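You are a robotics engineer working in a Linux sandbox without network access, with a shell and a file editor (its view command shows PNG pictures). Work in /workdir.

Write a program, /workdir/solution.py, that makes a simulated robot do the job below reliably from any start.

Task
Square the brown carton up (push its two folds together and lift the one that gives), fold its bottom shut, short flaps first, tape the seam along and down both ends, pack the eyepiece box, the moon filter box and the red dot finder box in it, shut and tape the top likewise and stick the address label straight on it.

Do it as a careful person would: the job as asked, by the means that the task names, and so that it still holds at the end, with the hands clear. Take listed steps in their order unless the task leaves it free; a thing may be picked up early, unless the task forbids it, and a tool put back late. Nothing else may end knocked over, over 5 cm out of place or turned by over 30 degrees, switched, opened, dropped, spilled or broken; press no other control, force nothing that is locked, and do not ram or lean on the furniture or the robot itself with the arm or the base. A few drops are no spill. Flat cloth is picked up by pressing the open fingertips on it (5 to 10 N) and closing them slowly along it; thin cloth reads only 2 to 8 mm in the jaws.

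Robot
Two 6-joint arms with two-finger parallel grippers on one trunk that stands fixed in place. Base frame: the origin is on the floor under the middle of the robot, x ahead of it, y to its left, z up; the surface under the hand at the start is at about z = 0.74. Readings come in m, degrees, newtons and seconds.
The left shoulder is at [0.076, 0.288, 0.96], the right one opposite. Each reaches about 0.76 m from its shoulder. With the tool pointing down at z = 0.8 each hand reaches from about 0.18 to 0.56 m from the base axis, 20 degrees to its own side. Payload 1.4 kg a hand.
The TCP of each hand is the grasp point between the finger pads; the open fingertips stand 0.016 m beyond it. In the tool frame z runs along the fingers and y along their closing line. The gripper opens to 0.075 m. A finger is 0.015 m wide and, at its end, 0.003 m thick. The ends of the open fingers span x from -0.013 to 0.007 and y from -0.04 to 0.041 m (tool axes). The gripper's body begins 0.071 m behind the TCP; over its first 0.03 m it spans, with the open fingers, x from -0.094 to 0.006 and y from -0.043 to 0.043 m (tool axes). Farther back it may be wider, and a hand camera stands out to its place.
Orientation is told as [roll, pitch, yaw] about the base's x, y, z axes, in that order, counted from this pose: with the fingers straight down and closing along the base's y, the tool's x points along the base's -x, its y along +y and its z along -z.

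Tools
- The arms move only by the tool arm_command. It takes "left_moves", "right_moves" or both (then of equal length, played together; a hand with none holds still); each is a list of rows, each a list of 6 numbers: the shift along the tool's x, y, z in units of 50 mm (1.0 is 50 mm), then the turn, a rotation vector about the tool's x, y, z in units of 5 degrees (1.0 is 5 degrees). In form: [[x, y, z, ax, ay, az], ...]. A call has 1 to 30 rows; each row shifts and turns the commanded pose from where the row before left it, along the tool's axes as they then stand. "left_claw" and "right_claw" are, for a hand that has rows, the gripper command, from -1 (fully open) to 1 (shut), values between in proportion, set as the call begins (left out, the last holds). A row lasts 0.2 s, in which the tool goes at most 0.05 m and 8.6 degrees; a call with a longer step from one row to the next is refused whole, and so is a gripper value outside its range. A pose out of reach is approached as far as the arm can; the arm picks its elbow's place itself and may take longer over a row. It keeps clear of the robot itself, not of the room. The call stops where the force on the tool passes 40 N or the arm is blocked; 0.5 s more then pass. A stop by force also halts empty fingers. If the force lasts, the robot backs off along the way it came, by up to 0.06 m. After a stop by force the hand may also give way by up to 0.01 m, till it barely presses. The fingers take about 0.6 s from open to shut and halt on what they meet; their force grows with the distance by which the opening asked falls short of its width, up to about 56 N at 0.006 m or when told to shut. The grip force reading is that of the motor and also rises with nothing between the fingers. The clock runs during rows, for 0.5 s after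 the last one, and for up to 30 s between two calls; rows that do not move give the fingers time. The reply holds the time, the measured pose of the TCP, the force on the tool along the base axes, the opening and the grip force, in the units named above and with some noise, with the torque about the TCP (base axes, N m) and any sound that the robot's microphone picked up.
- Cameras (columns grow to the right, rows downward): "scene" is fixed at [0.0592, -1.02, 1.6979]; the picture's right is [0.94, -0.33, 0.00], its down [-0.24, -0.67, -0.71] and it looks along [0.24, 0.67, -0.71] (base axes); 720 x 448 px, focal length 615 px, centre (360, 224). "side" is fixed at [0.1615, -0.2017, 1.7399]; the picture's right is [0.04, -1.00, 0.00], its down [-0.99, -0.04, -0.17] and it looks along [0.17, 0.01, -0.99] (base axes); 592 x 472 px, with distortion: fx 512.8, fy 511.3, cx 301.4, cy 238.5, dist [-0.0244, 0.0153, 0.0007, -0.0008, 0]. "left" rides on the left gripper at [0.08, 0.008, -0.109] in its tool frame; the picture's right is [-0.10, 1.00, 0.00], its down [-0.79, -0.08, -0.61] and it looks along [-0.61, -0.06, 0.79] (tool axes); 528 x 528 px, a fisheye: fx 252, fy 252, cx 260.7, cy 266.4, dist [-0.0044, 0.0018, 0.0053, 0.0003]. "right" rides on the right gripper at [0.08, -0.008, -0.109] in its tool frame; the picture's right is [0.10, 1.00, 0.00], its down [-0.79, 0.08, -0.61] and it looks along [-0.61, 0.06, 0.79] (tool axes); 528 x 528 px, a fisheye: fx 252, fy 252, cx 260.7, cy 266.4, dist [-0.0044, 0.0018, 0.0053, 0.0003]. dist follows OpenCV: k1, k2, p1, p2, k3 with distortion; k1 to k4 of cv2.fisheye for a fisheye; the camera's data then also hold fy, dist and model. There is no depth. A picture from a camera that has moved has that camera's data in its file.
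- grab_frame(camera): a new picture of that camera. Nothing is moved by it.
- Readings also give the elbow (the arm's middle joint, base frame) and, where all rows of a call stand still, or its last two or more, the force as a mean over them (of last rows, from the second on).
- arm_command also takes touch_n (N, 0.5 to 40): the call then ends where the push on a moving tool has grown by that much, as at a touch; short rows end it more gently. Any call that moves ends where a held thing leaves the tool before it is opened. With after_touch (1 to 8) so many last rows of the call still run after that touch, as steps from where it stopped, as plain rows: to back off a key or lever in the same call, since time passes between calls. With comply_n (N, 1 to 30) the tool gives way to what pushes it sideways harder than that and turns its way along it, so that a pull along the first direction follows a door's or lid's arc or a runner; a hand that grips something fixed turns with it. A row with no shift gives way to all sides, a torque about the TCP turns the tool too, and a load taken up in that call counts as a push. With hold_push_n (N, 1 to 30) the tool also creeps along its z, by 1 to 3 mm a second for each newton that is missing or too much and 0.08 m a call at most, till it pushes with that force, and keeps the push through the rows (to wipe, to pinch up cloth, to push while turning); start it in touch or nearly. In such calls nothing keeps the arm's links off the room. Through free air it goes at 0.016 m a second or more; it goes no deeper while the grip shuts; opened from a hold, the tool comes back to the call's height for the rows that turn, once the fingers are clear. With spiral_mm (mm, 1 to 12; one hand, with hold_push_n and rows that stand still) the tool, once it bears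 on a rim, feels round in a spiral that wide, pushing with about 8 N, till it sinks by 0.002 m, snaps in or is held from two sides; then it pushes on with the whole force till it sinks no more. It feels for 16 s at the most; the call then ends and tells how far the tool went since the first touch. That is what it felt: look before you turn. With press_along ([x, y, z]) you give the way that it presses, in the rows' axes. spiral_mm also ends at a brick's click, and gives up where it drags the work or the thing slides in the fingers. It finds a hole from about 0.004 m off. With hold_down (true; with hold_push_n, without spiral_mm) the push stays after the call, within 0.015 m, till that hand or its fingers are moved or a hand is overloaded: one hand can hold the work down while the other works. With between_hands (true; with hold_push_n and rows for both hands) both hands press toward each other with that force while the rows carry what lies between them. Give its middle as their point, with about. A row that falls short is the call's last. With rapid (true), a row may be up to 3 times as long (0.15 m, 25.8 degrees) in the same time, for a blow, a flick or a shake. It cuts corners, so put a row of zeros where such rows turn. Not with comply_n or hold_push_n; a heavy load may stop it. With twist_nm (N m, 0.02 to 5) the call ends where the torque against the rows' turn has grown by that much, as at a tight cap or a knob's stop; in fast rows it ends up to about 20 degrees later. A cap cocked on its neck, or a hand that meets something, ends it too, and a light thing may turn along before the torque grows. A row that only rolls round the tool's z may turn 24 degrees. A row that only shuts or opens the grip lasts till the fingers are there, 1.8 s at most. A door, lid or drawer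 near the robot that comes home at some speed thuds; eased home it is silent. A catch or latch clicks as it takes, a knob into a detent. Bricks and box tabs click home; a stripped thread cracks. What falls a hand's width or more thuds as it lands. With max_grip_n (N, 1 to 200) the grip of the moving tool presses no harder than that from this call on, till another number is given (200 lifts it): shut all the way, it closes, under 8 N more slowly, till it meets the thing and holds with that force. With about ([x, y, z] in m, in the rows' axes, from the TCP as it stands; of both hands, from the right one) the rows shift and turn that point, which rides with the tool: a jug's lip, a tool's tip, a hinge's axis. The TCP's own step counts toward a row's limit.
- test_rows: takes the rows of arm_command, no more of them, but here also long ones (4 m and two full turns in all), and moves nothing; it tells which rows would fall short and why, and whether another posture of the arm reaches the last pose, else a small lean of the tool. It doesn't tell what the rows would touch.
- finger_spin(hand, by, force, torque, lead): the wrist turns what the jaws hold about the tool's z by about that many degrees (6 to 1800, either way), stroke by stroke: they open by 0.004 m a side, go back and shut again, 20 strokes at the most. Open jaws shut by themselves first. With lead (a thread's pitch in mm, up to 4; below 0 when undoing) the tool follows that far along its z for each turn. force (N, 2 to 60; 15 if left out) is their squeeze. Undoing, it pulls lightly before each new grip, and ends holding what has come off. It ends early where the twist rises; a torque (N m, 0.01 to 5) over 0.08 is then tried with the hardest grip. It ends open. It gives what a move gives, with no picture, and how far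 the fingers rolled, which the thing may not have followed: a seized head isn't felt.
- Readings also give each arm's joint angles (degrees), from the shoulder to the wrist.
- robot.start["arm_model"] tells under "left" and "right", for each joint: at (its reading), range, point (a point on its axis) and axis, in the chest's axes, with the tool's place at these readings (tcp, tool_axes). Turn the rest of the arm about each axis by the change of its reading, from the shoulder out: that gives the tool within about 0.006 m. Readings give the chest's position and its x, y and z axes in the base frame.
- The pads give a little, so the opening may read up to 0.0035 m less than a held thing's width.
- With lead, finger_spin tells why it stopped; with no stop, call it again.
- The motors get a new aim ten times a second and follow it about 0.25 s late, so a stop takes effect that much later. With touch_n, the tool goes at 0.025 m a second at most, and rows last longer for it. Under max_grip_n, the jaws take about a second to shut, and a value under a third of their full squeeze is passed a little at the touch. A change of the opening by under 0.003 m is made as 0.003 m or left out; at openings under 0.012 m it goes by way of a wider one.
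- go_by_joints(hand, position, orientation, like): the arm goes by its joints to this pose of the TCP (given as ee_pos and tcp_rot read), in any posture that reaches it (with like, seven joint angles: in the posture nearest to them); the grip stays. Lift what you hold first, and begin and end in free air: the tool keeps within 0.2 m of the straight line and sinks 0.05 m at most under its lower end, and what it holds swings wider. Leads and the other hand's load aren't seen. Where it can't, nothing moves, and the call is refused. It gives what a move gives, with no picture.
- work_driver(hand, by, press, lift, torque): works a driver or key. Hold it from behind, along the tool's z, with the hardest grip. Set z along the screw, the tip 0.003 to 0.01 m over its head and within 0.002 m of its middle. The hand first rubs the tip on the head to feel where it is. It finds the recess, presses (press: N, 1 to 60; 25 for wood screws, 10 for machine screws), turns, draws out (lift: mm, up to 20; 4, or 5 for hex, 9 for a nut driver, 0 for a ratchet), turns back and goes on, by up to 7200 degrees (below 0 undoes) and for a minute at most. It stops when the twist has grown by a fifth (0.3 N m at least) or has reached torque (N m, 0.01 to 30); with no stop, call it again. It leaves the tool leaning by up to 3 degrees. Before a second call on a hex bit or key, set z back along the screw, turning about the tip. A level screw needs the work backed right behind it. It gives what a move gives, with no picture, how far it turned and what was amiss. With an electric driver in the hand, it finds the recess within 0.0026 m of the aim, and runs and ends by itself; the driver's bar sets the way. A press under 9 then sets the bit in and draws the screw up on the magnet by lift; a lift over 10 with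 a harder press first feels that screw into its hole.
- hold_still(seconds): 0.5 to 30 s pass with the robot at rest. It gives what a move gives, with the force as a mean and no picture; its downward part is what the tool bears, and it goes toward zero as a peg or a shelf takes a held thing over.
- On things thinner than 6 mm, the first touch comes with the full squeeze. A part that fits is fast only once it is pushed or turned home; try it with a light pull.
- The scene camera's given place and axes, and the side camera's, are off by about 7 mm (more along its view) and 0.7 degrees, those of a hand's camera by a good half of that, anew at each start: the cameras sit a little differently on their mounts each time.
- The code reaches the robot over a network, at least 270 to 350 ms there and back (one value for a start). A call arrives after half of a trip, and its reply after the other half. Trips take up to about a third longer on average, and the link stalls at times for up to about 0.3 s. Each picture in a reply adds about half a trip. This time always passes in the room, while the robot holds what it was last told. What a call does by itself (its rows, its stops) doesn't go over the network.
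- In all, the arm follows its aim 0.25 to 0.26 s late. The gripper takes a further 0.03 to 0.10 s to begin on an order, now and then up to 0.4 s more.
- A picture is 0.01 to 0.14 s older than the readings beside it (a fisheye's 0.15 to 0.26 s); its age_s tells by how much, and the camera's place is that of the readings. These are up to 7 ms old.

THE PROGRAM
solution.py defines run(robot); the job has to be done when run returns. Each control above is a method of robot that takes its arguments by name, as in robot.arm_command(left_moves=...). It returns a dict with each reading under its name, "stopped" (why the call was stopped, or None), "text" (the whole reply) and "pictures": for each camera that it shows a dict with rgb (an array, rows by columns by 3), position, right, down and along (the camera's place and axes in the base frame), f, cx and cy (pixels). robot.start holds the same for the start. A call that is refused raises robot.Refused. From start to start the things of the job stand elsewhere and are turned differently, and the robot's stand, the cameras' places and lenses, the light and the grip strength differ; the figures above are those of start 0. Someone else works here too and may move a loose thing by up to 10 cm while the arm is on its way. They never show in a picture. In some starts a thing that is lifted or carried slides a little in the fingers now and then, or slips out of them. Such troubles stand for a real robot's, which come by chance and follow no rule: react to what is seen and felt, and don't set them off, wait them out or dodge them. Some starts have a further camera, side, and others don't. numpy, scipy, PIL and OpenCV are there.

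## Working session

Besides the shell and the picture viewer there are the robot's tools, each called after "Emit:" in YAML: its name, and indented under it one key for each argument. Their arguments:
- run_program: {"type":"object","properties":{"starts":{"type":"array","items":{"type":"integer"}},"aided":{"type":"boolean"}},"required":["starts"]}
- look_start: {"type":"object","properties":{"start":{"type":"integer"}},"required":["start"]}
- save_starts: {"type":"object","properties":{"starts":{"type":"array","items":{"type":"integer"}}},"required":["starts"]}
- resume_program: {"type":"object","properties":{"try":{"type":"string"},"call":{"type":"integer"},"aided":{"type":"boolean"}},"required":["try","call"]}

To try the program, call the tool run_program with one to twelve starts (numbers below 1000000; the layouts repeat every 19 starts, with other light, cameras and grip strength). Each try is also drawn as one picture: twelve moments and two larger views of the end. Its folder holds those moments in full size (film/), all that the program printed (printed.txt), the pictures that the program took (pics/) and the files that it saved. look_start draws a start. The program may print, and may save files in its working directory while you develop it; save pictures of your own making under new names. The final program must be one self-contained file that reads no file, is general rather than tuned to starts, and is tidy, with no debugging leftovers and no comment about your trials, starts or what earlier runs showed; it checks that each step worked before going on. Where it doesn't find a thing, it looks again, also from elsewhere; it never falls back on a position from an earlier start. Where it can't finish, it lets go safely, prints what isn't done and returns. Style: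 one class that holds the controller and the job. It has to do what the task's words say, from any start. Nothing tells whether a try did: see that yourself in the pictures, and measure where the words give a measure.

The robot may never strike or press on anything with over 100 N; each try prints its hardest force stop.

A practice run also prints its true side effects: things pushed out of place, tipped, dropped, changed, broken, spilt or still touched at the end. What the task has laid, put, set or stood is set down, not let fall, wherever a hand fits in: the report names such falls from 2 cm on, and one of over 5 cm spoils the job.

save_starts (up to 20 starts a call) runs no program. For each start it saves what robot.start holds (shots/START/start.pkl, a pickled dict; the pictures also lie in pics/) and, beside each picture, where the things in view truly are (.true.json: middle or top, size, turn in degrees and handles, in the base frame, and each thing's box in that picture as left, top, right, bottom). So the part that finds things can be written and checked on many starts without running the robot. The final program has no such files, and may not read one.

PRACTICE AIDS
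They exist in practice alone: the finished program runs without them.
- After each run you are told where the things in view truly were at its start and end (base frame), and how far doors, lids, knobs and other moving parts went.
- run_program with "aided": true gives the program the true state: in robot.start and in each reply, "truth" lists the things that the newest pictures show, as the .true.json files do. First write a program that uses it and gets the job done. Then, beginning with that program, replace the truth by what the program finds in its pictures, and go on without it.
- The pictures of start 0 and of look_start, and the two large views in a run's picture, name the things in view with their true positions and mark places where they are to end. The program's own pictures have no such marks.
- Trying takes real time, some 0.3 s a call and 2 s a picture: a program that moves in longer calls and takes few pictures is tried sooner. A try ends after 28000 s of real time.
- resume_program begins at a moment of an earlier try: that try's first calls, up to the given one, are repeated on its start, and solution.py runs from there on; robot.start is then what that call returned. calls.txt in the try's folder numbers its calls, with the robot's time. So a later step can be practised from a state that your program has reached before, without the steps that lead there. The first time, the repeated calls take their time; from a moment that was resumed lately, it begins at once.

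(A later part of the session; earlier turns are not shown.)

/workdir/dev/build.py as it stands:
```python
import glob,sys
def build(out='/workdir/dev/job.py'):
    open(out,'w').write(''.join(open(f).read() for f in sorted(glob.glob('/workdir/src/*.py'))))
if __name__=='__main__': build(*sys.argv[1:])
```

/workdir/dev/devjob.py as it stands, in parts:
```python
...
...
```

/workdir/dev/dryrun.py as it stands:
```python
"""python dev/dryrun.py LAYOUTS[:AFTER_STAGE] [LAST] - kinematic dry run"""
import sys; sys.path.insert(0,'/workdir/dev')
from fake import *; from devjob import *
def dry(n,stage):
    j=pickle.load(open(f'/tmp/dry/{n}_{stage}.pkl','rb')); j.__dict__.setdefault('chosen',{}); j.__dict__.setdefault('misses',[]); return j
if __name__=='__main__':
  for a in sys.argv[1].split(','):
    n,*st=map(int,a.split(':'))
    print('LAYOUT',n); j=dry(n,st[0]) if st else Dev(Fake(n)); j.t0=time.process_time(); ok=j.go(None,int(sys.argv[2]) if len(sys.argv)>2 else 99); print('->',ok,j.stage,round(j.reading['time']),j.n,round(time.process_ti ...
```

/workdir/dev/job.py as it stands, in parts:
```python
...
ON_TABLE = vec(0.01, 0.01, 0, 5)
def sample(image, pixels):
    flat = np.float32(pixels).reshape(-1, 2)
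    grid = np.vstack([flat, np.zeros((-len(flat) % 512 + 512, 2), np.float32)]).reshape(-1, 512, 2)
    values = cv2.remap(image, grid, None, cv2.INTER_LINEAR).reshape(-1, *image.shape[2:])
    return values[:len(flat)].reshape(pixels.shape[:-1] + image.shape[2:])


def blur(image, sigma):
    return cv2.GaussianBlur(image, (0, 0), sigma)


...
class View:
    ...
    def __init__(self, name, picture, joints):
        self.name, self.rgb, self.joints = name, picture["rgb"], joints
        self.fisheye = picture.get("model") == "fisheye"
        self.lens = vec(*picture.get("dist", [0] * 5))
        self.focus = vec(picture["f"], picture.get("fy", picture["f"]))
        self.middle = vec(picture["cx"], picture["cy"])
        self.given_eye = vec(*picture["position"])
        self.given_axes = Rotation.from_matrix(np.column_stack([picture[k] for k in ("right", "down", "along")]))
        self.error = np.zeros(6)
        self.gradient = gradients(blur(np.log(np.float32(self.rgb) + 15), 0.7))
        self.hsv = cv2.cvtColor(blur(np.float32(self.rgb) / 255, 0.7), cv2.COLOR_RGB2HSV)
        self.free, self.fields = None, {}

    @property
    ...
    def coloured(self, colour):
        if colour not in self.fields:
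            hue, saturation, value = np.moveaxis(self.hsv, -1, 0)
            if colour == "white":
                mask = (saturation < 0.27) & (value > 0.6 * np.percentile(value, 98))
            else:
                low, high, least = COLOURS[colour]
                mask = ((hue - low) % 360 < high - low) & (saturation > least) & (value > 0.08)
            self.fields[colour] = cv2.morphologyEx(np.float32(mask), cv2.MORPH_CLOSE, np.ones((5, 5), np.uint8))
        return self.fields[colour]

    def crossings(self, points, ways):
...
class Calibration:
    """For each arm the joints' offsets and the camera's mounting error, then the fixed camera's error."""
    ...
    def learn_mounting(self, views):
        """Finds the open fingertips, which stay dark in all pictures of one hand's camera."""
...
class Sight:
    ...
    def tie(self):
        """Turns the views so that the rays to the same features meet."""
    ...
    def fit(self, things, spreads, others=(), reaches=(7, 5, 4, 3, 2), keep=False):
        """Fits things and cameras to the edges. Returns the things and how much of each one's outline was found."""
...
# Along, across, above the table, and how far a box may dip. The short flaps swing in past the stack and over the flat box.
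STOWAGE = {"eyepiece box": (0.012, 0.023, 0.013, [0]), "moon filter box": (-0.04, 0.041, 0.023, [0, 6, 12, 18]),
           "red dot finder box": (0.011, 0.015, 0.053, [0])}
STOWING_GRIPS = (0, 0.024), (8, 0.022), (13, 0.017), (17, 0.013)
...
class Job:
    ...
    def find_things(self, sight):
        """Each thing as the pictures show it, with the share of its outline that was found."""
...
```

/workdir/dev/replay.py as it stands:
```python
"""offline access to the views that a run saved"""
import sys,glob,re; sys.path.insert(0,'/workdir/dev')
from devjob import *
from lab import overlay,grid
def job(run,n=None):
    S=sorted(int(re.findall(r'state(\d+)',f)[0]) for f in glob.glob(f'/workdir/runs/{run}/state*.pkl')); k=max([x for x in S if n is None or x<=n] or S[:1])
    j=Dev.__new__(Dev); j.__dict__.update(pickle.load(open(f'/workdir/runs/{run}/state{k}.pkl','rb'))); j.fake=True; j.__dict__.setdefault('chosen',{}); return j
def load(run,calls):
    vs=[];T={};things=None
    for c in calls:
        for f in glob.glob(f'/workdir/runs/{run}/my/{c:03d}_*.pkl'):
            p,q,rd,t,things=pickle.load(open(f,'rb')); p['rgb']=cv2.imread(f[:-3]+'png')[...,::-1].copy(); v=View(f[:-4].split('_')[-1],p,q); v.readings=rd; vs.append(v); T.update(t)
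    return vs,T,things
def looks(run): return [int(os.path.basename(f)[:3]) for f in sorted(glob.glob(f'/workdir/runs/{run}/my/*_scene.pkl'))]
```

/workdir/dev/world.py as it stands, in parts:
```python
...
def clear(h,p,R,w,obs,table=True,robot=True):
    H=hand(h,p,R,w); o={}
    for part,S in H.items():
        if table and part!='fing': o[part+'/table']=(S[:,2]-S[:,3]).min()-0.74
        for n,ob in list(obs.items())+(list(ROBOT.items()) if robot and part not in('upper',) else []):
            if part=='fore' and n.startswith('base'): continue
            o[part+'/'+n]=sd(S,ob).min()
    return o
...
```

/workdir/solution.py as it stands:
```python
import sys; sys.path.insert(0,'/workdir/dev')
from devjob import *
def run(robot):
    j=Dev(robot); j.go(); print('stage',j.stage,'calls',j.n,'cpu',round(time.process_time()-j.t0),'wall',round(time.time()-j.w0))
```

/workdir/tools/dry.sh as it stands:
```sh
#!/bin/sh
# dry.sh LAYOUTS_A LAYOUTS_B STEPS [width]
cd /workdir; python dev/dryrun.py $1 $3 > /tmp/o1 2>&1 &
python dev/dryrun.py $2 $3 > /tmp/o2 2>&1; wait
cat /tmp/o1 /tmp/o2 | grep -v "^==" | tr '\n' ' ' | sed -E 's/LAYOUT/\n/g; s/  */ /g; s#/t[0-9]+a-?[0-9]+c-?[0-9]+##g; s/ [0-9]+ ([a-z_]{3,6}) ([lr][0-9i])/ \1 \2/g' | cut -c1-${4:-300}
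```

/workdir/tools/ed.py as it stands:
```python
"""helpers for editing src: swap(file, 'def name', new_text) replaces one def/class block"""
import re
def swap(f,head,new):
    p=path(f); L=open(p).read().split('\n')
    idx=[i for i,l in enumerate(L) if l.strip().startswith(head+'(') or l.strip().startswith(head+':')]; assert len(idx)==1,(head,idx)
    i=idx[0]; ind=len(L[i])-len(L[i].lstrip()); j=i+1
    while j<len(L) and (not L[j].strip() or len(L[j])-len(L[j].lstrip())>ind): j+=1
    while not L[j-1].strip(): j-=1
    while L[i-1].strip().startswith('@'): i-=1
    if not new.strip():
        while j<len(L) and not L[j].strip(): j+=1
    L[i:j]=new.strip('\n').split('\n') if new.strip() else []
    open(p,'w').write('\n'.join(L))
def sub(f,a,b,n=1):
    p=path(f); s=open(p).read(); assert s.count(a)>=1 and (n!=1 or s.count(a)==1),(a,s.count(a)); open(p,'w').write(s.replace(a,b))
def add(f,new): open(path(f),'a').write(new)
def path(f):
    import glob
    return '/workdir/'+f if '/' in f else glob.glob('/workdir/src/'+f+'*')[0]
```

```bash
cd /workdir; python - <<'EOF'
import sys; sys.path.insert(0,'tools')
from ed import *
sub('e','"moon filter box": (-0.04,','"moon filter box": (-0.039,')
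sub('e','"red dot finder box": (0.011,','"red dot finder box": (0.015,')
EOF
python dev/build.py; sed -n 114,392p src/c_vision.py; grep -h "^== " runs/081_start17[12]/trace.txt | awk '{print $3,$7}' | tr '\n' ' '
```

```text
    def edge_fit(self, points, ways, colour, sigma):
        """How well the picture's edges, smeared by sigma pixels, run through the points along their ways."""
        if (colour, sigma) not in self.fields:
            across, down = gradients(0.3 * blur(self.coloured(colour), 1)) if colour else self.gradient
            weight = self.free / ((across ** 2 + down ** 2).sum(2) + 2 * FAINT_EDGE ** 2)
            field = np.dstack([(across ** 2 - down ** 2).sum(2) * weight, 2 * (across * down).sum(2) * weight])
            self.fields[colour, sigma] = (blur(field, sigma) - blur(field, 3 * sigma)) * sigma
        pixels, normals = self.crossings(points, ways)
        field = sample(self.fields[colour, sigma], pixels)
        nx, ny = normals[..., 0], normals[..., 1]
        return field[..., 0] * (nx * nx - ny * ny) + field[..., 1] * 2 * nx * ny

    def nearest_edges(self, pixels, normals, reach):
        """Offset along each normal to the likeliest edge within reach, and its strength from 0 to 1."""
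        offsets = np.arange(-reach - 1, reach + 1.1, 0.5 if reach < 4 else 1.0)
        tangents = normals[:, ::-1] * vec(1, -1)
        spots = (pixels[:, None, None] + offsets[:, None, None] * normals[:, None, None]
                 + vec(-3, 0, 3)[:, None] * tangents[:, None, None])
        gx, gy = (sample(image, spots) for image in self.gradient)
        nx, ny = np.float32(normals.T)[..., None, None, None]
        steep = np.maximum(norm((gx * nx + gy * ny).mean(2)) - 0.7 * norm(gx * ny - gy * nx).mean(2), 0)
        steep *= sample(self.free, spots[:, :, 1])
        before, here, after = steep[:, :-2], steep[:, 1:-1], steep[:, 2:]
        strength = ((here >= before) & (here > after)) * here ** 2 / (here ** 2 + FAINT_EDGE ** 2)
        strength *= np.exp(-0.5 * (offsets[1:-1] / (0.6 * reach)) ** 2)
        vertex = 0.5 * (before - after) / np.minimum(before - 2 * here + after, -1e-9) * (offsets[1] - offsets[0])
        best = np.arange(len(pixels)), strength.argmax(1)
        return offsets[1:-1][best[1]] + np.clip(vertex[best], -1, 1), strength[best]


class Calibration:
    """For each arm the joints' offsets and the camera's mounting error, then the fixed camera's error."""

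    FIRST = {LEFT: 0, RIGHT: 12, "scene": 24}

    def __init__(self):
        arm = np.r_[np.radians([1.5, 3, 3, 3.5, 2, 3]), [0.003, 0.003, 0.004], np.radians([0.35] * 3)]
        self.mean = np.zeros(30)
        self.spread = np.diag(np.r_[arm, arm, [0.007] * 3, np.radians([0.6] * 3)] ** 2)
        for hand in HANDS:  # Amid the workspace the offsets turn the tool but hardly shift it.
            arm, effect = forward(hand, inverse(hand, vec(0.3, 0.15 * SIDE[hand], 0.93), TOOL_DOWN)), np.zeros((3, 30))
            effect[:, self.FIRST[hand]:][:, :6] = levers(arm, arm.tcp).T
            self.update(effect, np.zeros(3), 0.003 ** 2 * np.eye(3))

    def offsets(self, hand):
        return self.mean[self.FIRST[hand]:][:6]

    def effect(self, view):
        """How the view's error depends on the calibration."""
        rows, first = np.zeros((6, 30)), self.FIRST[view.name]
        if view.name in HANDS:
            arm = forward(view.name, view.joints)
            rows[:, first:first + 6] = np.hstack([levers(arm, view.given_eye), arm.spindles]).T
            rows[:, first + 6:first + 12] = np.kron(np.eye(2), arm.axes)
        else:
            rows[:, first:] = np.eye(6)
        return rows

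    def update(self, effect, observed, noise):
        gain = self.spread @ effect.T @ np.linalg.inv(effect @ self.spread @ effect.T + noise)
        self.mean = self.mean + gain @ (observed - effect @ self.mean)
        self.spread = self.spread - gain @ effect @ self.spread

    def learn_mounting(self, views):
        """Finds the open fingertips, which stay dark in all pictures of one hand's camera."""
        view = views[0].nudged(-views[0].error)
        arm = forward(view.name, view.joints)
        brightest = np.max([each.hsv[..., 2] for each in views], 0)
        mounting = self.effect(view) * (np.arange(30) % 12 >= 6)
        for side in (-1, 1):
            tip = arm.tcp + arm.axes @ vec(0.007, side * (OPEN / 2 + 0.0015), TIP)
            expected = view.project(tip)
            u, v = expected.astype(int) - 28
            patch = cv2.resize(brightest[v:v + 72, u:u + 56], None, fx=4, fy=4, interpolation=cv2.INTER_CUBIC)
            dark = patch < (np.percentile(patch, 5) + np.percentile(patch[:80], 15)) / 2
            labels = cv2.connectedComponents(np.uint8(dark))[1]
            rows, columns = np.nonzero(labels == np.argmax(np.bincount(labels[-1], dark[-1])))
            found = vec(u + columns[rows < rows.min() + 8].mean() / 4 - 0.4, v + rows.min() / 4 - 1.2)
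            if norm(found - expected) < 24:
                slopes = np.column_stack([view.nudged(step).project(tip) - expected for step in 1e-5 * np.eye(6)]) / 1e-5
                self.update(slopes @ mounting, found - expected, 0.7 ** 2 * np.eye(2))


class Sight:
    """Pictures of one unchanged scene, and what is known about their cameras' errors."""

    def __init__(self, views, calibration):
        self.views = views
        self.effect = np.vstack([calibration.effect(view) for view in views])
        slack = [np.r_[[0.0015] * 3, [0.005] * 3] * (1 if view.name in HANDS else 0.2) for view in views]
        self.slack = np.diag(np.concatenate(slack) ** 2)
        self.certainty = np.linalg.inv(self.effect @ calibration.spread @ self.effect.T + self.slack)
        self.errors = self.effect @ calibration.mean
        self.views = self.with_errors(self.errors)

    def with_errors(self, errors):
        return [view.nudged(error - view.error) for view, error in zip(self.views, errors.reshape(-1, 6))]

    def teach(self, calibration):
        calibration.update(self.effect, self.errors, self.slack)

    @staticmethod
    def solve(certainty, drift, slopes, misses, weights, scale):
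        """One robust Gauss-Newton step; drift is how far the unknowns already are from their prior."""
        step = np.zeros(len(drift))
        for _ in range(4):
            weighted = slopes.T * (weights / (1 + ((misses - slopes @ step) / scale) ** 2) ** 2)
            total = weighted @ slopes + certainty
            step = np.linalg.solve(total, weighted @ misses - certainty @ drift)
        return step, total

    def tie(self):
        """Turns the views so that the rays to the same features meet."""
        finder, features, pairs = cv2.SIFT_create(900, contrastThreshold=0.015), [], []
        for view in self.views:
            points, looks = finder.detectAndCompute(cv2.cvtColor(view.rgb, cv2.COLOR_RGB2GRAY),
                                                    cv2.erode(view.free, np.ones((7, 7), np.uint8)))
            pixels = vec(*[point.pt for point in points]) - 0.25
            features.append((pixels, view.rays(pixels), np.sqrt(looks / looks.sum(1, keepdims=True))))
        for (i, a), (j, b) in itertools.combinations(enumerate(features), 2):
            unlike = 1 - a[2] @ b[2].T
            match, two = unlike.argmin(1), np.partition(unlike, 1, axis=1)[:, :2]
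            good = (two[:, 0] < 0.6 * two[:, 1]) & (unlike.argmin(0)[match] == np.arange(len(match)))
            good &= norm(a[0] - b[0][match]) > 5
            if good.any() and norm(self.views[i].eye - self.views[j].eye) > 0.05:
                pairs.append((i, j, a[1][good], b[1][match[good]]))

        def skew(first, second, first_rays, second_rays):
            base, a, b = unit(second.eye - first.eye), first_rays @ first.axes.T, second_rays @ second.axes.T
            return 250 * dot(cross(base, a), b) / np.sqrt(2 - (a @ base) ** 2 - (b @ base) ** 2)

        errors, steps = self.errors, 1e-6 * np.eye(6)
        for scale in (16, 10, 6, 3, 1.5, 1.5):
            views, slopes, misses, weights = self.with_errors(errors), [], [], []
            for i, j, *rays in pairs:
                miss = skew(views[i], views[j], *rays)
                slope = np.zeros((len(miss), len(views), 6))
                slope[:, i] = np.transpose([skew(views[i].nudged(step), views[j], *rays) - miss for step in steps])
                slope[:, j] = np.transpose([skew(views[i], views[j].nudged(step), *rays) - miss for step in steps])
                slopes.append(slope.reshape(len(miss), -1) / 1e-6)
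                misses.append(-miss)
                weights.append(np.full(len(miss), 1 / scale ** 2 / (1 + len(miss) / 20)))
            step, total = self.solve(self.certainty, errors - self.errors, np.vstack(slopes), np.concatenate(misses),
                                     np.concatenate(weights), scale)
            errors = errors + step
        self.errors, self.certainty, self.views = errors, total, self.with_errors(errors)

    def share(self, points, colour, boxes=()):
        """The share of the sightings of the points in which they have the colour."""
        seen = [sample(view.coloured(colour), view.project(points[view.sees(points, boxes)])) for view in self.views]
        return np.concatenate(seen + [[0]]).mean()

    def redder(self, points, beside, normal):
        """By how much all points of a face are redder than those beside them, in the view that shows that best."""
        contrasts = [0.0]
        for view in self.views:
            if unit(view.eye - points[0]) @ normal > 0.15 and view.sees(np.vstack([points, beside])).all():
                inner, outer = (np.log(sample(view.rgb, view.project(each)) + 10.0) @ vec(1, 0, -1) for each in (points, beside))
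                contrasts.append(inner.min() - np.median(outer))
        return max(contrasts)

    def odd(self, points, boxes):
        """Those of the points on a plain face that a view shows in another tint than most."""
        odd = np.zeros(len(points), bool)
        for view in self.views:
            if (seen := view.sees(points, boxes)).any():
                tints = np.diff(np.log(sample(view.rgb, view.project(points[seen])) + 10.0))
                odd[seen] |= norm(tints - np.median(tints, 0)) > 0.33
        return points[odd]

    def spot(self, colour, radius, low, high):
        """The place within the bounds that has the colour, that far around, in the most views."""
        grid = np.mgrid[tuple(slice(a, b + 1e-6, 0.008) for a, b in zip(low, high))].reshape(3, -1).T
        votes, voters = 0, 0.5
        for view in self.views:
            pixels = view.project(grid)
            size = radius * view.focus[0] / np.clip(norm((vec(*low) + high) / 2 - view.eye), 0.3, 2)
            free = sample(view.free, pixels)
            votes, voters = votes + free * sample(blur(view.coloured(colour), 0.6 * size), pixels), voters + free
        return grid[np.argmax(votes / voters)]

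    def scan(self, thing, index, values, others=()):
        """The thing with that one of the values in its state which fits the edges best."""
        def agreement(guess):
            edges, total = outline.of(guess), 0
            for view in self.views:
                seen = edges[view.sees_edges(edges, guess.boxes + list(others))]
                sigma = max(2, round(0.003 * view.focus[0] / norm(thing.centre - view.eye)))
                total += view.edge_fit(seen[:, 0], seen[:, 1], None, sigma).sum()
            return total

        outline = Outline(thing, 0.012)
        return max((thing.changed(index, value) for value in values), key=agreement)

    def search(self, thing, spans, others=(), count=3):
        """Likely places of the thing within (x, y, yaw) of where it is, each after its score."""
        size = max(norm(box.centre - thing.centre) + norm(box.half) for box in thing.boxes)
        edges = Outline(thing, np.clip(size / 8, 0.008, 0.05)).of(thing)
        *shifts, yaws = (np.linspace(-span, span, 2 * int(np.ceil(span / step)) + 1)
                         for span, step in zip(spans, (0.007, 0.007, np.degrees(0.009 / size))))
        shifts = np.float32([(x, y, 0) for x, y in itertools.product(*shifts)])
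        scores = np.zeros((len(yaws), len(shifts)))
        nearest = sorted(self.views, key=lambda view: -view.sees(edges[:, 0]).mean() / norm(thing.centre - view.eye))[:5]
        for row, yaw in zip(scores, yaws):
            twist, turned = turn(Z, yaw), thing.changed(3, thing.yaw + yaw)
            moved = edges @ twist.T
            moved[:, 0] += thing.centre - twist @ thing.centre
            for view in nearest:
                seen = np.float32(moved[view.sees_edges(moved, turned.boxes + list(others))])
                sigma = max(1.5, round(0.0045 * view.focus[0] / norm(thing.centre - view.eye)))
                row += view.edge_fit(seen[:, 0] + shifts[:, None], seen[:, 1], thing.colour, sigma).sum(1)
                if thing.colour and len(seen):
                    face = np.float32(turned.face[view.sees(turned.face, turned.boxes + list(others))])
                    row += AREA * len(seen) / (len(face) + 5) * sample(view.coloured(thing.colour), view.project(face + shifts[:, None])).sum(1)
        found = []
        for _ in range(count):
            i, j = np.unravel_index(scores.argmax(), scores.shape)
            found.append((scores[i, j], thing.changed(slice(4), np.r_[thing.centre + shifts[j], thing.yaw + yaws[i]])))
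            scores[np.ix_(np.radians(abs(yaws - yaws[i])) * size < 0.02, norm(shifts - shifts[j]) < 0.015)] = -np.inf
        return found

    def fit(self, things, spreads, others=(), reaches=(7, 5, 4, 3, 2), keep=False):
        """Fits things and cameras to the edges. Returns the things and how much of each one's outline was found."""
        outlines = [Outline(thing, 0.009) for thing in things]
        free = [np.flatnonzero(spread) for spread in spreads]
        firsts = np.cumsum([len(self.errors)] + [len(indices) for indices in free])
        prior = np.concatenate([self.errors] + [thing.state[indices] for thing, indices in zip(things, free)])
        certainty = np.diag(np.concatenate([0 * self.errors] + [vec(*s)[i] ** -2 for s, i in zip(spreads, free)]))
        certainty[:firsts[0], :firsts[0]] = self.certainty
        unknowns = prior
        for reach in reaches:
            views = self.with_errors(unknowns[:firsts[0]])
            boxes = [box for thing in things for box in thing.boxes] + list(others)
            slopes, misses, weights, scores = [], [], [], []
            for thing, outline, indices, first in zip(things, outlines, free, firsts):
                edges, found = outline.of(thing), [[0] * 10]
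                moved = [outline.of(thing.changed(i, thing.state[i] + 1e-5))[:, 0] for i in indices]
                for k, view in enumerate(views):
                    seen = view.sees_edges(edges, boxes)
                    if seen.sum() < 5:
                        continue
                    points = edges[seen, 0]
                    pixels, normals = view.crossings(points, edges[seen, 1])
                    zoom = np.clip(view.focus[0] / np.median(norm(points - view.eye)) / 800, 1, 2.2)
                    miss, strength = view.nearest_edges(pixels, normals, round(reach * zoom))
                    slope = np.zeros((len(points), len(prior)))
                    for column, step in enumerate(1e-5 * np.eye(6), 6 * k):
                        slope[:, column] = dot(view.nudged(step).project(points) - pixels, normals) / 1e-5
                    for column, places in enumerate(moved, first):
                        slope[:, column] = dot(view.project(places[seen]) - pixels, normals) / 1e-5
                    slopes.append(slope / zoom)
                    misses.append(miss / zoom)
                    weights.append(strength * 0.3)
                    found.append(strength)
                scores.append(np.concatenate(found).mean())
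            if not slopes:
                return things, scores
            step, total = self.solve(certainty, unknowns - prior, np.vstack(slopes), np.concatenate(misses),
                                     np.concatenate(weights), reach / 2.5)
            unknowns = unknowns + step
            things = [thing.changed(i, unknowns[first:][:len(i)]) for thing, i, first in zip(things, free, firsts)]
        if keep:
            self.errors = unknowns[:firsts[0]]
            self.certainty = np.linalg.inv(np.linalg.inv(total)[:firsts[0], :firsts[0]])
            self.views = self.with_errors(self.errors)
        return things, scores

    def locate(self, guesses, spans, spread=ON_TABLE, others=(), count=3):
        """The best fit of a thing within (x, y, yaw) of one of the guesses, and its score."""
        likely = sorted((pair for guess in guesses for pair in self.search(guess, spans, others, count)), key=lambda pair: -pair[0])
        found = []
        for _, guess in likely[:count]:
            (thing,), (score,) = self.fit([guess], [spread], others)
            if thing.colour:
                score *= min(1, 0.2 + self.share(thing.face, thing.colour, thing.boxes + list(others)))
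            found.append((thing, score))
        return max(found, key=lambda pair: pair[1])

0 mem=438/438 1 mem=438/157 2 mem=438/165 3 mem=438/166 4 mem=438/165 5 mem=438/164 6 mem=438/164 7 mem=438/159 8 mem=438/167 9 mem=438/167 10 mem=438/167 11 mem=438/166 12 mem=438/166 13 mem=438/165 14 mem=438/148 15 mem=438/118 16 mem=438/187 17 mem=438/169 0 mem=438/438 1 mem=438/160 2 mem=438/163 3 mem=438/163 4 mem=438/163 5 mem=438/162 6 mem=438/164 7 mem=438/161 8 mem=438/167 9 mem=438/206 
```

```bash
cd /workdir; grep -n "hsv\|fields" src/*.py | cut -c1-170; python - <<'EOF'
import sys; sys.path.insert(0,'tools')
from ed import *
sub('c','''        self.hsv = cv2.cvtColor(blur(np.float32(self.rgb) / 255, 0.7), cv2.COLOR_RGB2HSV)
        self.free, self.fields = None, {}
''','''        self.free, self.last_mask, self.last_field = None, {}, {}

    def hsv(self):
        return cv2.split(cv2.cvtColor(blur(np.float32(self.rgb) / 255, 0.7), cv2.COLOR_RGB2HSV))
''')
sub('c','''        if colour not in self.fields:
            hue, saturation, value = np.moveaxis(self.hsv, -1, 0)
''','''        if colour not in self.last_mask:
            self.last_mask.clear()
            hue, saturation, value = self.hsv()
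''')
sub('c','''            self.fields[colour] = cv2''','''            self.last_mask[colour] = cv2''')
sub('c','''        return self.fields[colour]
''','''        return self.last_mask[colour]
''')
sub('c','''        if (colour, sigma) not in self.fields:
''','''        if (colour, sigma) not in self.last_field:
            self.last_field.clear()
''')
sub('c','self.fields[colour, sigma] = (blur','self.last_field[colour, sigma] = (blur')
sub('c','sample(self.fields[colour, sigma], pixels)','sample(self.last_field[colour, sigma], pixels)')
sub('c','each.hsv[..., 2] for each','each.hsv()[2] for each')
EOF
python dev/build.py; cat > /tmp/p8.py <<'EOF'
import sys; sys.path.insert(0,'/workdir/dev')
from replay import *
run='081_start172'; j=job(run,16); j.calibration=Calibration(); print('base',rss()); t=time.process_time()
views,T,_=load(run,range(1,16)); print(rss())
for name in HANDS: j.calibration.learn_mounting([v for v in views if v.name==name])
sight=Job.sight(j,views+load(run,[16])[0]); print(rss()); sight.tie(); print('tie',rss(),resource.getrusage(0).ru_maxrss//1024)
found=j.find_things(sight); print('found',rss(),resource.getrusage(0).ru_maxrss//1024)
things, scores = sight.fit([thing for thing, _ in found.values()], [ON_TABLE] * len(found), reaches=(8, 6, 4, 3, 2, 2), keep=True)
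print(np.round(scores,2),rss(),resource.getrusage(0).ru_maxrss//1024,time.process_time()-t)
EOF
python /tmp/p8.py; free -m
```

```text
src/c_vision.py:37:        self.hsv = cv2.cvtColor(blur(np.float32(self.rgb) / 255, 0.7), cv2.COLOR_RGB2HSV)
src/c_vision.py:38:        self.free, self.fields = None, {}
src/c_vision.py:99:        if colour not in self.fields:
src/c_vision.py:100:            hue, saturation, value = np.moveaxis(self.hsv, -1, 0)
src/c_vision.py:106:            self.fields[colour] = cv2.morphologyEx(np.float32(mask), cv2.MORPH_CLOSE, np.ones((5, 5), np.uint8))
src/c_vision.py:107:        return self.fields[colour]
src/c_vision.py:116:        if (colour, sigma) not in self.fields:
src/c_vision.py:120:            self.fields[colour, sigma] = (blur(field, sigma) - blur(field, 3 * sigma)) * sigma
src/c_vision.py:122:        field = sample(self.fields[colour, sigma], pixels)
src/c_vision.py:181:        brightest = np.max([each.hsv[..., 2] for each in views], 0)
base 95
176
190
tie 240 263
found 260 273
[0.84 0.8  0.84 0.62 0.68 0.83 0.85 0.63] 251 273 14.538861147
               total        used        free      shared  buff/cache   available
Mem:            3984         436        3175          13         666        3548
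Swap:              0           0           0
```

```bash
cd /workdir; python dev/build.py solution.py; python -m pyflakes solution.py 2>&1 | head; sed -n 1,40p solution.py; tools/dry.sh 12 3 6 500; cp solution.py /tmp/sol_082.py
```

```text
python3.13: No module named pyflakes
"""Erects a flat carton, tapes its bottom, packs it, tapes its top and labels it.

Lengths are in metres, forces in newtons, joint angles in radians and all other angles in degrees.
"""
import contextlib
import copy
import itertools
from collections import namedtuple
from functools import lru_cache, partial

import cv2
import numpy as np
from scipy.interpolate import interp1d
from scipy.sparse.csgraph import dijkstra
from scipy.spatial.transform import Rotation, Slerp

X, Y, Z = np.eye(3)
LEFT, RIGHT = HANDS = ("left", "right")
SIDE, OTHER = {LEFT: 1, RIGHT: -1}, {LEFT: RIGHT, RIGHT: LEFT}
TABLE = 0.74


# ---------------------------------------------------------------- geometry

Box = namedtuple("Box", "centre half axes")


def vec(*values):
    return np.array(values, float)


def norm(v):
    return np.sqrt(dot(v, v))


def dot(a, b):
    return np.einsum("...i,...i", a, b)


def cross(a, b):

 12 bend r4.6 l0.0 swing to 490,-120,818 y-70 -> True 6 393 238 78 
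 3 swing to 490,-160,818 y-80 -> True 6 394 235 48 
```

```bash
cd /workdir; ls runs | tail -3; cmp solution.py /tmp/sol_082.py && wc -l solution.py; python -c "import solution" && echo imports; pgrep -fa python | head; free -m | head -2
```

```text
081_start184
081_start187
081_start188
2502 solution.py
imports
               total        used        free      shared  buff/cache   available
Mem:            3984         427        3373          13         475        3557
```

Emit:
run_program:
  starts: [190,191,193,196,200,201,202,203,204,205,207,208]
  aided: false

```text
start 190: the program ran to its end; ended at 1298 s after 695 calls; force stops 0; side effects: none; picture: runs/082_start190/film.png
truly, at the start (base frame, m): brown carton middle [0.328, -0.199, 0.742], turned -67.0 degrees; eyepiece box middle [0.395, 0.116, 0.771], turned -128.0 degrees; brown carton inside top [0.287, -0.217, 0.818], turned -67.0 degrees; moon filter box middle [0.352, 0.061, 0.761], turned -128.0 degrees; red dot finder box middle [0.309, 0.006, 0.769], turned -128.0 degrees; address label middle [0.515, 0.108, 0.815], turned -92.0 degrees; brown carton back wall middle [0.388, -0.337, 0.751], turned to 178.0 degrees (shut 90.0, open 0.0); goods board middle [0.352, 0.061, 0.744], turned -128.0 degrees; brown carton back bottom flap middle [0.306, -0.372, 0.751], turned to 0.0 degrees (shut 90.0, open 0.0); brown carton back top flap middle [0.469, -0.302, 0.751], turned to 0.0 degrees (shut 90.0, open 0.0); brown carton right bottom flap middle [0.322, -0.398, 0.744], turned to -0.0 degrees (shut 90.0, open 0.0); brown carton right top flap middle [0.478, -0.331, 0.744], turned to -0.0 degrees (shut 90.0, open 0.0); brown carton left wall middle [0.316,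 -0.172, 0.748], turned to 2.0 degrees (shut 90.0, open 0.0); brown carton front bottom flap middle [0.246, -0.235, 0.742], turned to 0.0 degrees (shut 90.0, open 0.0); brown carton front top flap middle [0.409, -0.164, 0.742], turned to 0.0 degrees (shut 90.0, open 0.0); brown carton left bottom flap middle [0.238, -0.206, 0.748], turned to 0.0 degrees (shut 90.0, open 0.0)
truly, at the end (base frame, m): brown carton middle [0.447, -0.072, 0.792], turned -55.0 degrees; eyepiece box middle [0.404, -0.095, 0.765], turned 126.0 degrees; brown carton inside top [0.384, -0.116, 0.748], turned -55.0 degrees; moon filter box middle [0.456, -0.134, 0.76], turned 129.0 degrees; red dot finder box middle [0.4, -0.097, 0.807], turned 122.0 degrees; address label middle [0.515, 0.108, 0.815], turned -92.0 degrees; brown carton back top flap middle [0.325, -0.165, 0.881], turned to 0.2 degrees (shut 90.0, open 0.0); brown carton right top flap middle [0.424, -0.176, 0.847], turned to 78.7 degrees (shut 90.0, open 0.0); red tape gun middle [0.391, -0.582, 0.769], turned 27.0 degrees; brown carton right wall middle [0.447, -0.206, 0.792], turned to 87.4 degrees (shut 90.0, open 0.0); brown carton back wall middle [0.325, -0.165, 0.792], turned to 92.6 degrees (shut 90.0, open 0.0); goods board middle [0.345, 0.076, 0.744], turned -136.0 degrees; brown carton left top flap middle [0.344, -0.057, 0.859], turned to 58.3 degrees (shut 90.0, open 0.0); label feeder middle [0.541, 0.107, 0.777], turned -92.0 degrees; brown carton left wall middle [0.324, -0.031, 0.792], turned to 87.4 degrees (shut 90.0, open 0.0); brown carton right bottom flap middle [0.424, -0.175, 0.745], turned to 89.7 degrees (shut 90.0, open 0.0)
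truly, parts that move: brown carton back wall turns from 90 (shut) to 0 (open) degrees: 178 at the start, 45 to 178 on the way, 92.6 at the end; brown carton back bottom flap turns from 90 (shut) to 0 (open) degrees: 0 at the start, -5.8 to 90.3 on the way, 90 at the end; brown carton back top flap turns from 90 (shut) to 0 (open) degrees: 0 at the start, -1.1 to 4.1 on the way, 0.2 at the end; brown carton right bottom flap turns from 90 (shut) to 0 (open) degrees: -0 at the start, -0 to 145.4 on the way, 89.7 at the end; brown carton right top flap turns from 90 (shut) to 0 (open) degrees: -0 at the start, -0 to 130.5 on the way, 78.7 at the end; brown carton left wall turns from 90 (shut) to 0 (open) degrees: 2 at the start, 2 to 135 on the way, 87.4 at the end; brown carton front bottom flap turns from 90 (shut) to 0 (open) degrees: 0 at the start, -2.2 to 90.4 on the way, 90 at the end; brown carton front top flap turns from 90 (shut) to 0 (open) degrees: 0 at the start, -3 to 3.5 on the way, -0.9 at the end
Trying to pack the eyepiece box: the eyepiece box is no longer where it was.
Trying to fold the short top flaps: a flap is not folded far enough.
Trying to fold the short top flaps: a flap is not folded far enough.
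Trying to fold the short top flaps: a flap is not folded far enough.
Trying to fold the short top flaps: no free way was found for the hands.
Trying to fold the short top flaps: a flap is not folded far enough.
Trying to fold the short top flaps: no free way was found for the hands.
Trying to fold the short top flaps: no free way was found for the hands.
Not done: fold the short top flaps; fold the long top flaps; tape the top; put the tape gun back; stick the label on; check the label; take the hands away.

start 191: the program ran to its end; ended at 1322 s after 686 calls; force stops 0; side effects: none; picture: runs/082_start191/film.png
truly, at the start (base frame, m): brown carton middle [0.409, -0.209, 0.742], turned -77.0 degrees; eyepiece box middle [0.487, 0.023, 0.771], turned 121.0 degrees; brown carton inside top [0.366, -0.219, 0.818], turned -77.0 degrees; moon filter box middle [0.451, 0.083, 0.761], turned 121.0 degrees; red dot finder box middle [0.415, 0.143, 0.769], turned 121.0 degrees; address label middle [0.626, 0.132, 0.815], turned -101.0 degrees; brown carton left bottom flap middle [0.32, -0.199, 0.748], turned to 0.0 degrees (shut 90.0, open 0.0); brown carton front bottom flap middle [0.323, -0.229, 0.742], turned to 0.0 degrees (shut 90.0, open 0.0); goods board middle [0.451, 0.083, 0.744], turned 121.0 degrees; brown carton left wall middle [0.403, -0.18, 0.748], turned to 2.0 degrees (shut 90.0, open 0.0); brown carton left top flap middle [0.485, -0.161, 0.748], turned to 0.0 degrees (shut 90.0, open 0.0); brown carton back bottom flap middle [0.356, -0.375, 0.751], turned to 0.0 degrees (shut 90.0, open 0.0); brown carton front top flap middle [0.496, -0.19, 0.742], turned to 0.0 degrees (shut 90.0, open 0.0); brown carton back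 wall middle [0.443, -0.356, 0.751], turned to 178.0 degrees (shut 90.0, open 0.0); brown carton back top flap middle [0.529, -0.336, 0.751], turned to 0.0 degrees (shut 90.0, open 0.0); label feeder middle [0.651, 0.127, 0.777], turned -101.0 degrees
truly, at the end (base frame, m): brown carton middle [0.481, -0.152, 0.792], turned -59.0 degrees; eyepiece box middle [0.393, -0.205, 0.767], turned -63.0 degrees; brown carton inside top [0.416, -0.192, 0.748], turned -59.0 degrees; moon filter box middle [0.412, -0.268, 0.76], turned 119.0 degrees; red dot finder box middle [0.406, -0.198, 0.809], turned 117.0 degrees; address label middle [0.398, -0.197, 0.845], turned -148.0 degrees; brown carton back top flap middle [0.386, -0.217, 0.843], turned to 90.2 degrees (shut 90.0, open 0.0); brown carton right top flap middle [0.452, -0.254, 0.839], turned to 89.9 degrees (shut 90.0, open 0.0); brown carton back wall middle [0.353, -0.237, 0.792], turned to 92.6 degrees (shut 90.0, open 0.0); brown carton right wall middle [0.473, -0.286, 0.792], turned to 87.4 degrees (shut 90.0, open 0.0); brown carton front top flap middle [0.448, -0.171, 0.843], turned to 90.2 degrees (shut 90.0, open 0.0); brown carton left top flap middle [0.383, -0.135, 0.839], turned to 89.9 degrees (shut 90.0, open 0.0); brown carton back bottom flap middle [0.386, -0.217, 0.742], turned to 90.0 degrees (shut 90.0, open 0.0); goods board middle [0.451, 0.083, 0.744], turned 121.0 degrees; red tape gun middle [0.531, -0.517, 0.769], turned -12.0 degrees; brown carton left wall middle [0.361, -0.103, 0.792], turned to 87.4 degrees (shut 90.0, open 0.0)
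truly, parts that move: brown carton left bottom flap turns from 90 (shut) to 0 (open) degrees: 0 at the start, 0 to 153.2 on the way, 89.7 at the end; brown carton front bottom flap turns from 90 (shut) to 0 (open) degrees: 0 at the start, -5.1 to 90.4 on the way, 90 at the end; brown carton left wall turns from 90 (shut) to 0 (open) degrees: 2 at the start, 2 to 135 on the way, 87.4 at the end; brown carton left top flap turns from 90 (shut) to 0 (open) degrees: 0 at the start, 0 to 148 on the way, 89.9 at the end; brown carton back bottom flap turns from 90 (shut) to 0 (open) degrees: 0 at the start, -5.4 to 90.3 on the way, 90 at the end; brown carton front top flap turns from 90 (shut) to 0 (open) degrees: 0 at the start, -2 to 90.3 on the way, 90.2 at the end; brown carton back wall turns from 90 (shut) to 0 (open) degrees: 178 at the start, 45 to 178 on the way, 92.6 at the end; brown carton back top flap turns from 90 (shut) to 0 (open) degrees: 0 at the start, -0.5 to 90.3 on the way, 90.2 at the end

start 193: the program ran to its end; ended at 1070 s after 575 calls; force stops 0; side effects: none; picture: runs/082_start193/film.png
truly, at the start (base frame, m): brown carton middle [0.39, -0.07, 0.742], turned -90.0 degrees; eyepiece box middle [0.329, 0.115, 0.771], turned 93.0 degrees; brown carton inside top [0.345, -0.07, 0.818], turned -90.0 degrees; moon filter box middle [0.325, 0.185, 0.761], turned 93.0 degrees; red dot finder box middle [0.321, 0.255, 0.769], turned 93.0 degrees; address label middle [0.514, 0.21, 0.815], turned -90.0 degrees; goods board middle [0.325, 0.185, 0.744], turned 93.0 degrees; brown carton front bottom flap middle [0.301, -0.07, 0.742], turned to 0.0 degrees (shut 90.0, open 0.0); brown carton left bottom flap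 middle [0.305, -0.04, 0.748], turned to 0.0 degrees (shut 90.0, open 0.0); brown carton left wall middle [0.39, -0.04, 0.748], turned to 2.0 degrees (shut 90.0, open 0.0); brown carton back bottom flap middle [0.301, -0.22, 0.751], turned to 0.0 degrees (shut 90.0, open 0.0); brown carton back wall middle [0.39, -0.22, 0.751], turned to 178.0 degrees (shut 90.0, open 0.0); brown carton right bottom flap middle [0.305, -0.25, 0.744], turned to -0.0 degrees (shut 90.0, open 0.0); brown carton right wall middle [0.39, -0.25, 0.744], turned to 2.0 degrees (shut 90.0, open 0.0); label feeder middle [0.54, 0.21, 0.777], turned -90.0 degrees; brown carton left top flap middle [0.475, -0.04, 0.748], turned to 0.0 degrees (shut 90.0, open 0.0)
truly, at the end (base frame, m): brown carton middle [0.441, -0.099, 0.792], turned -55.0 degrees; eyepiece box middle [0.393, -0.122, 0.765], turned -55.0 degrees; brown carton inside top [0.379, -0.144, 0.748], turned -55.0 degrees; moon filter box middle [0.44, -0.162, 0.76], turned -55.0 degrees; red dot finder box middle [0.384, -0.127, 0.807], turned -54.0 degrees; address label middle [0.395, -0.134, 0.845], turned -146.0 degrees; red tape gun middle [0.414, -0.391, 0.769], turned 0.0 degrees; brown carton right top flap middle [0.418, -0.199, 0.838], turned to 91.6 degrees (shut 90.0, open 0.0); goods board middle [0.325, 0.185, 0.744], turned 93.0 degrees; brown carton back top flap middle [0.347, -0.166, 0.843], turned to 90.2 degrees (shut 90.0, open 0.0); brown carton right wall middle [0.44, -0.231, 0.792], turned to 90.1 degrees (shut 90.0, open 0.0); brown carton back wall middle [0.316, -0.188, 0.792], turned to 89.9 degrees (shut 90.0, open 0.0); label feeder middle [0.54, 0.21, 0.777], turned -90.0 degrees; brown carton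 front top flap middle [0.41, -0.121, 0.843], turned to 90.4 degrees (shut 90.0, open 0.0); brown carton left top flap middle [0.339, -0.087, 0.837], turned to 93.9 degrees (shut 90.0, open 0.0); brown carton back bottom flap middle [0.347, -0.166, 0.742], turned to 90.0 degrees (shut 90.0, open 0.0)
truly, parts that move: brown carton front bottom flap turns from 90 (shut) to 0 (open) degrees: 0 at the start, -4.4 to 90.4 on the way, 90 at the end; brown carton left bottom flap turns from 90 (shut) to 0 (open) degrees: 0 at the start, 0 to 150.3 on the way, 89.7 at the end; brown carton left wall turns from 90 (shut) to 0 (open) degrees: 2 at the start, 2 to 135 on the way, 90.1 at the end; brown carton back bottom flap turns from 90 (shut) to 0 (open) degrees: 0 at the start, -9.7 to 90.4 on the way, 90 at the end; brown carton back wall turns from 90 (shut) to 0 (open) degrees: 178 at the start, 45 to 178 on the way, 89.9 at the end; brown carton right bottom flap turns from 90 (shut) to 0 (open) degrees: -0 at the start, -0 to 140.8 on the way, 89.7 at the end; brown carton right wall turns from 90 (shut) to 0 (open) degrees: 2 at the start, 2 to 135 on the way, 90.1 at the end; brown carton left top flap turns from 90 (shut) to 0 (open) degrees: 0 at the start, 0 to 155.3 on the way, 93.9 at the end

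start 196: the program ran to its end; ended at 1267 s after 686 calls; force stops 0; side effects: moon filter box was let fall 2 cm into its place; picture: runs/082_start196/film.png
truly, at the start (base frame, m): brown carton middle [0.39, -0.17, 0.742], turned -90.0 degrees; eyepiece box middle [0.384, 0.072, 0.771], turned 167.0 degrees; brown carton inside top [0.345, -0.17, 0.818], turned -90.0 degrees; moon filter box middle [0.316, 0.088, 0.761], turned 167.0 degrees; red dot finder box middle [0.248, 0.104, 0.769], turned 167.0 degrees; address label middle [0.514, 0.11, 0.815], turned -90.0 degrees; goods board middle [0.316, 0.088, 0.744], turned 167.0 degrees; brown carton left wall middle [0.39, -0.14, 0.748], turned to 2.0 degrees (shut 90.0, open 0.0); brown carton left bottom flap middle [0.305, -0.14, 0.748], turned to 0.0 degrees (shut 90.0, open 0.0); brown carton front bottom flap middle [0.301, -0.17, 0.742], turned to 0.0 degrees (shut 90.0, open 0.0); brown carton left top flap middle [0.475, -0.14, 0.748], turned to 0.0 degrees (shut 90.0, open 0.0); brown carton front top flap middle [0.479, -0.17, 0.742], turned to 0.0 degrees (shut 90.0, open 0.0); brown carton back wall middle [0.39, -0.32, 0.751], turned to 178.0 degrees (shut 90.0, open 0.0); brown carton back bottom flap middle [0.301, -0.32, 0.751], turned to 0.0 degrees (shut 90.0, open 0.0); brown carton right wall middle [0.39, -0.35, 0.744], turned to 2.0 degrees (shut 90.0, open 0.0); brown carton right bottom flap middle [0.305, -0.35, 0.744], turned to -0.0 degrees (shut 90.0, open 0.0)
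truly, at the end (base frame, m): brown carton middle [0.426, -0.075, 0.792], turned -57.0 degrees; eyepiece box middle [0.364, -0.097, 0.767], turned 121.0 degrees; moon filter box middle [0.432, -0.149, 0.76], turned 34.0 degrees; red dot finder box middle [0.367, -0.107, 0.809], turned -56.0 degrees; address label middle [0.374, -0.1, 0.845], turned -148.0 degrees; red tape gun middle [0.403, -0.491, 0.769], turned -1.0 degrees; brown carton right top flap middle [0.398, -0.172, 0.839], turned to 90.2 degrees (shut 90.0, open 0.0); brown carton right wall middle [0.418, -0.205, 0.792], turned to 91.8 degrees (shut 90.0, open 0.0); brown carton back top flap middle [0.326, -0.134, 0.843], turned to 90.2 degrees (shut 90.0, open 0.0); goods board middle [0.316, 0.088, 0.744], turned 167.0 degrees; brown carton back wall middle [0.294, -0.155, 0.792], turned to 88.2 degrees (shut 90.0, open 0.0); brown carton front top flap middle [0.394, -0.096, 0.843], turned to 90.3 degrees (shut 90.0, open 0.0); label feeder middle [0.54, 0.11, 0.777], turned -90.0 degrees; brown carton left wall middle [0.302, -0.025, 0.792], turned to 91.8 degrees (shut 90.0, open 0.0); brown carton left top flap middle [0.322, -0.058, 0.836], turned to 94.9 degrees (shut 90.0, open 0.0); brown carton back bottom flap middle [0.326, -0.134, 0.742], turned to 90.0 degrees (shut 90.0, open 0.0)
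truly, parts that move: brown carton left wall turns from 90 (shut) to 0 (open) degrees: 2 at the start, 2 to 135 on the way, 91.8 at the end; brown carton left bottom flap turns from 90 (shut) to 0 (open) degrees: 0 at the start, 0 to 152.3 on the way, 89.7 at the end; brown carton front bottom flap turns from 90 (shut) to 0 (open) degrees: 0 at the start, -1.8 to 90.4 on the way, 90 at the end; brown carton left top flap turns from 90 (shut) to 0 (open) degrees: 0 at the start, -0.1 to 157 on the way, 94.9 at the end; brown carton front top flap turns from 90 (shut) to 0 (open) degrees: 0 at the start, -2.2 to 90.4 on the way, 90.3 at the end; brown carton back wall turns from 90 (shut) to 0 (open) degrees: 178 at the start, 45 to 178 on the way, 88.2 at the end; brown carton back bottom flap turns from 90 (shut) to 0 (open) degrees: 0 at the start, -9.9 to 90.4 on the way, 90 at the end; brown carton right wall turns from 90 (shut) to 0 (open) degrees: 2 at the start, 2 to 135 on the way, 91.8 at the end
Trying to pack the moon filter box: a hand did not get to its place.
Trying to fold the short top flaps: no free way was found for the hands.

start 200: the program ran to its end; ended at 1182 s after 628 calls; force stops 0; side effects: none; picture: runs/082_start200/film.png
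truly, at the start (base frame, m): brown carton middle [0.489, -0.149, 0.742], turned -97.0 degrees; eyepiece box middle [0.35, 0.173, 0.771], turned -86.0 degrees; brown carton inside top [0.445, -0.143, 0.818], turned -97.0 degrees; moon filter box middle [0.355, 0.103, 0.761], turned -86.0 degrees; red dot finder box middle [0.36, 0.033, 0.769], turned -86.0 degrees; address label middle [0.564, 0.11, 0.815], turned -90.0 degrees; goods board middle [0.355, 0.103, 0.744], turned -86.0 degrees; brown carton front bottom flap middle [0.401, -0.138, 0.742], turned to 0.0 degrees (shut 90.0, open 0.0); brown carton back bottom flap middle [0.383, -0.286, 0.751], turned to 0.0 degrees (shut 90.0, open 0.0); brown carton left bottom flap middle [0.409, -0.108, 0.748], turned to 0.0 degrees (shut 90.0, open 0.0); brown carton right bottom flap middle [0.383, -0.317, 0.744], turned to -0.0 degrees (shut 90.0, open 0.0); brown carton back wall middle [0.471, -0.298, 0.751], turned to 178.0 degrees (shut 90.0, open 0.0); brown carton left wall middle [0.493, -0.119, 0.748], turned to 2.0 degrees (shut 90.0, open 0.0); brown carton right wall middle [0.467, -0.328, 0.744], turned to 2.0 degrees (shut 90.0, open 0.0); brown carton left top flap middle [0.578, -0.13, 0.748], turned to 0.0 degrees (shut 90.0, open 0.0); brown carton front top flap middle [0.578, -0.16, 0.742], turned to 0.0 degrees (shut 90.0, open 0.0)
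truly, at the end (base frame, m): brown carton middle [0.462, -0.112, 0.792], turned -51.0 degrees; eyepiece box middle [0.412, -0.144, 0.767], turned 131.0 degrees; brown carton inside top [0.403, -0.16, 0.748], turned -51.0 degrees; moon filter box middle [0.469, -0.175, 0.76], turned 130.0 degrees; red dot finder box middle [0.407, -0.148, 0.809], turned 132.0 degrees; address label middle [0.383, -0.176, 0.845], turned -142.0 degrees; brown carton back top flap middle [0.377, -0.19, 0.843], turned to 90.2 degrees (shut 90.0, open 0.0); brown carton right top flap middle [0.447, -0.217, 0.839], turned to 90.0 degrees (shut 90.0, open 0.0); brown carton back wall middle [0.347, -0.214, 0.792], turned to 92.6 degrees (shut 90.0, open 0.0); red tape gun middle [0.449, -0.48, 0.769], turned 0.0 degrees; brown carton right wall middle [0.472, -0.246, 0.792], turned to 87.4 degrees (shut 90.0, open 0.0); brown carton front top flap middle [0.433, -0.136, 0.843], turned to 90.3 degrees (shut 90.0, open 0.0); goods board middle [0.354, 0.106, 0.744], turned -86.0 degrees; brown carton left top flap middle [0.362, -0.108, 0.836], turned to 95.2 degrees (shut 90.0, open 0.0); brown carton right bottom flap middle [0.447, -0.217, 0.745], turned to 89.7 degrees (shut 90.0, open 0.0); brown carton back bottom flap middle [0.377, -0.19, 0.742], turned to 90.0 degrees (shut 90.0, open 0.0)
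truly, parts that move: brown carton front bottom flap turns from 90 (shut) to 0 (open) degrees: 0 at the start, -2.2 to 90.3 on the way, 90 at the end; brown carton back bottom flap turns from 90 (shut) to 0 (open) degrees: 0 at the start, -9.6 to 90.3 on the way, 90 at the end; brown carton left bottom flap turns from 90 (shut) to 0 (open) degrees: 0 at the start, 0 to 154.2 on the way, 89.7 at the end; brown carton right bottom flap turns from 90 (shut) to 0 (open) degrees: -0 at the start, -0 to 145.8 on the way, 89.7 at the end; brown carton back wall turns from 90 (shut) to 0 (open) degrees: 178 at the start, 45 to 178 on the way, 92.6 at the end; brown carton left wall turns from 90 (shut) to 0 (open) degrees: 2 at the start, 2 to 135 on the way, 87.4 at the end; brown carton right wall turns from 90 (shut) to 0 (open) degrees: 2 at the start, 2 to 135 on the way, 87.4 at the end; brown carton left top flap turns from 90 (shut) to 0 (open) degrees: 0 at the start, 0 to 157.4 on the way, 95.2 at the end
Trying to pack the moon filter box: the fingers missed the moon filter box.

start 201: the program ran to its end; ended at 1174 s after 625 calls; force stops 0; side effects: moon filter box was let fall 2 cm into its place; picture: runs/082_start201/film.png
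truly, at the start (base frame, m): eyepiece box middle [0.49, 0.174, 0.771], turned 156.0 degrees; brown carton inside top [0.487, -0.081, 0.818], turned -95.0 degrees; moon filter box middle [0.426, 0.203, 0.761], turned 156.0 degrees; red dot finder box middle [0.362, 0.232, 0.769], turned 156.0 degrees; address label middle [0.611, 0.18, 0.815], turned -111.0 degrees; goods board middle [0.426, 0.203, 0.744], turned 156.0 degrees; brown carton front bottom flap middle [0.443, -0.077, 0.742], turned to 0.0 degrees (shut 90.0, open 0.0); brown carton left bottom flap middle [0.449, -0.048, 0.748], turned to 0.0 degrees (shut 90.0, open 0.0); brown carton back bottom flap middle [0.431, -0.227, 0.751], turned to 0.0 degrees (shut 90.0, open 0.0); brown carton right bottom flap middle [0.432, -0.257, 0.744], turned to -0.0 degrees (shut 90.0, open 0.0); brown carton left wall middle [0.534, -0.054, 0.748], turned to 2.0 degrees (shut 90.0, open 0.0); brown carton back wall middle [0.519, -0.234, 0.751], turned to 178.0 degrees (shut 90.0, open 0.0); label feeder middle [0.635, 0.17, 0.777], turned -111.0 degrees; brown carton right wall middle [0.517, -0.264, 0.744], turned to 2.0 degrees (shut 90.0, open 0.0)
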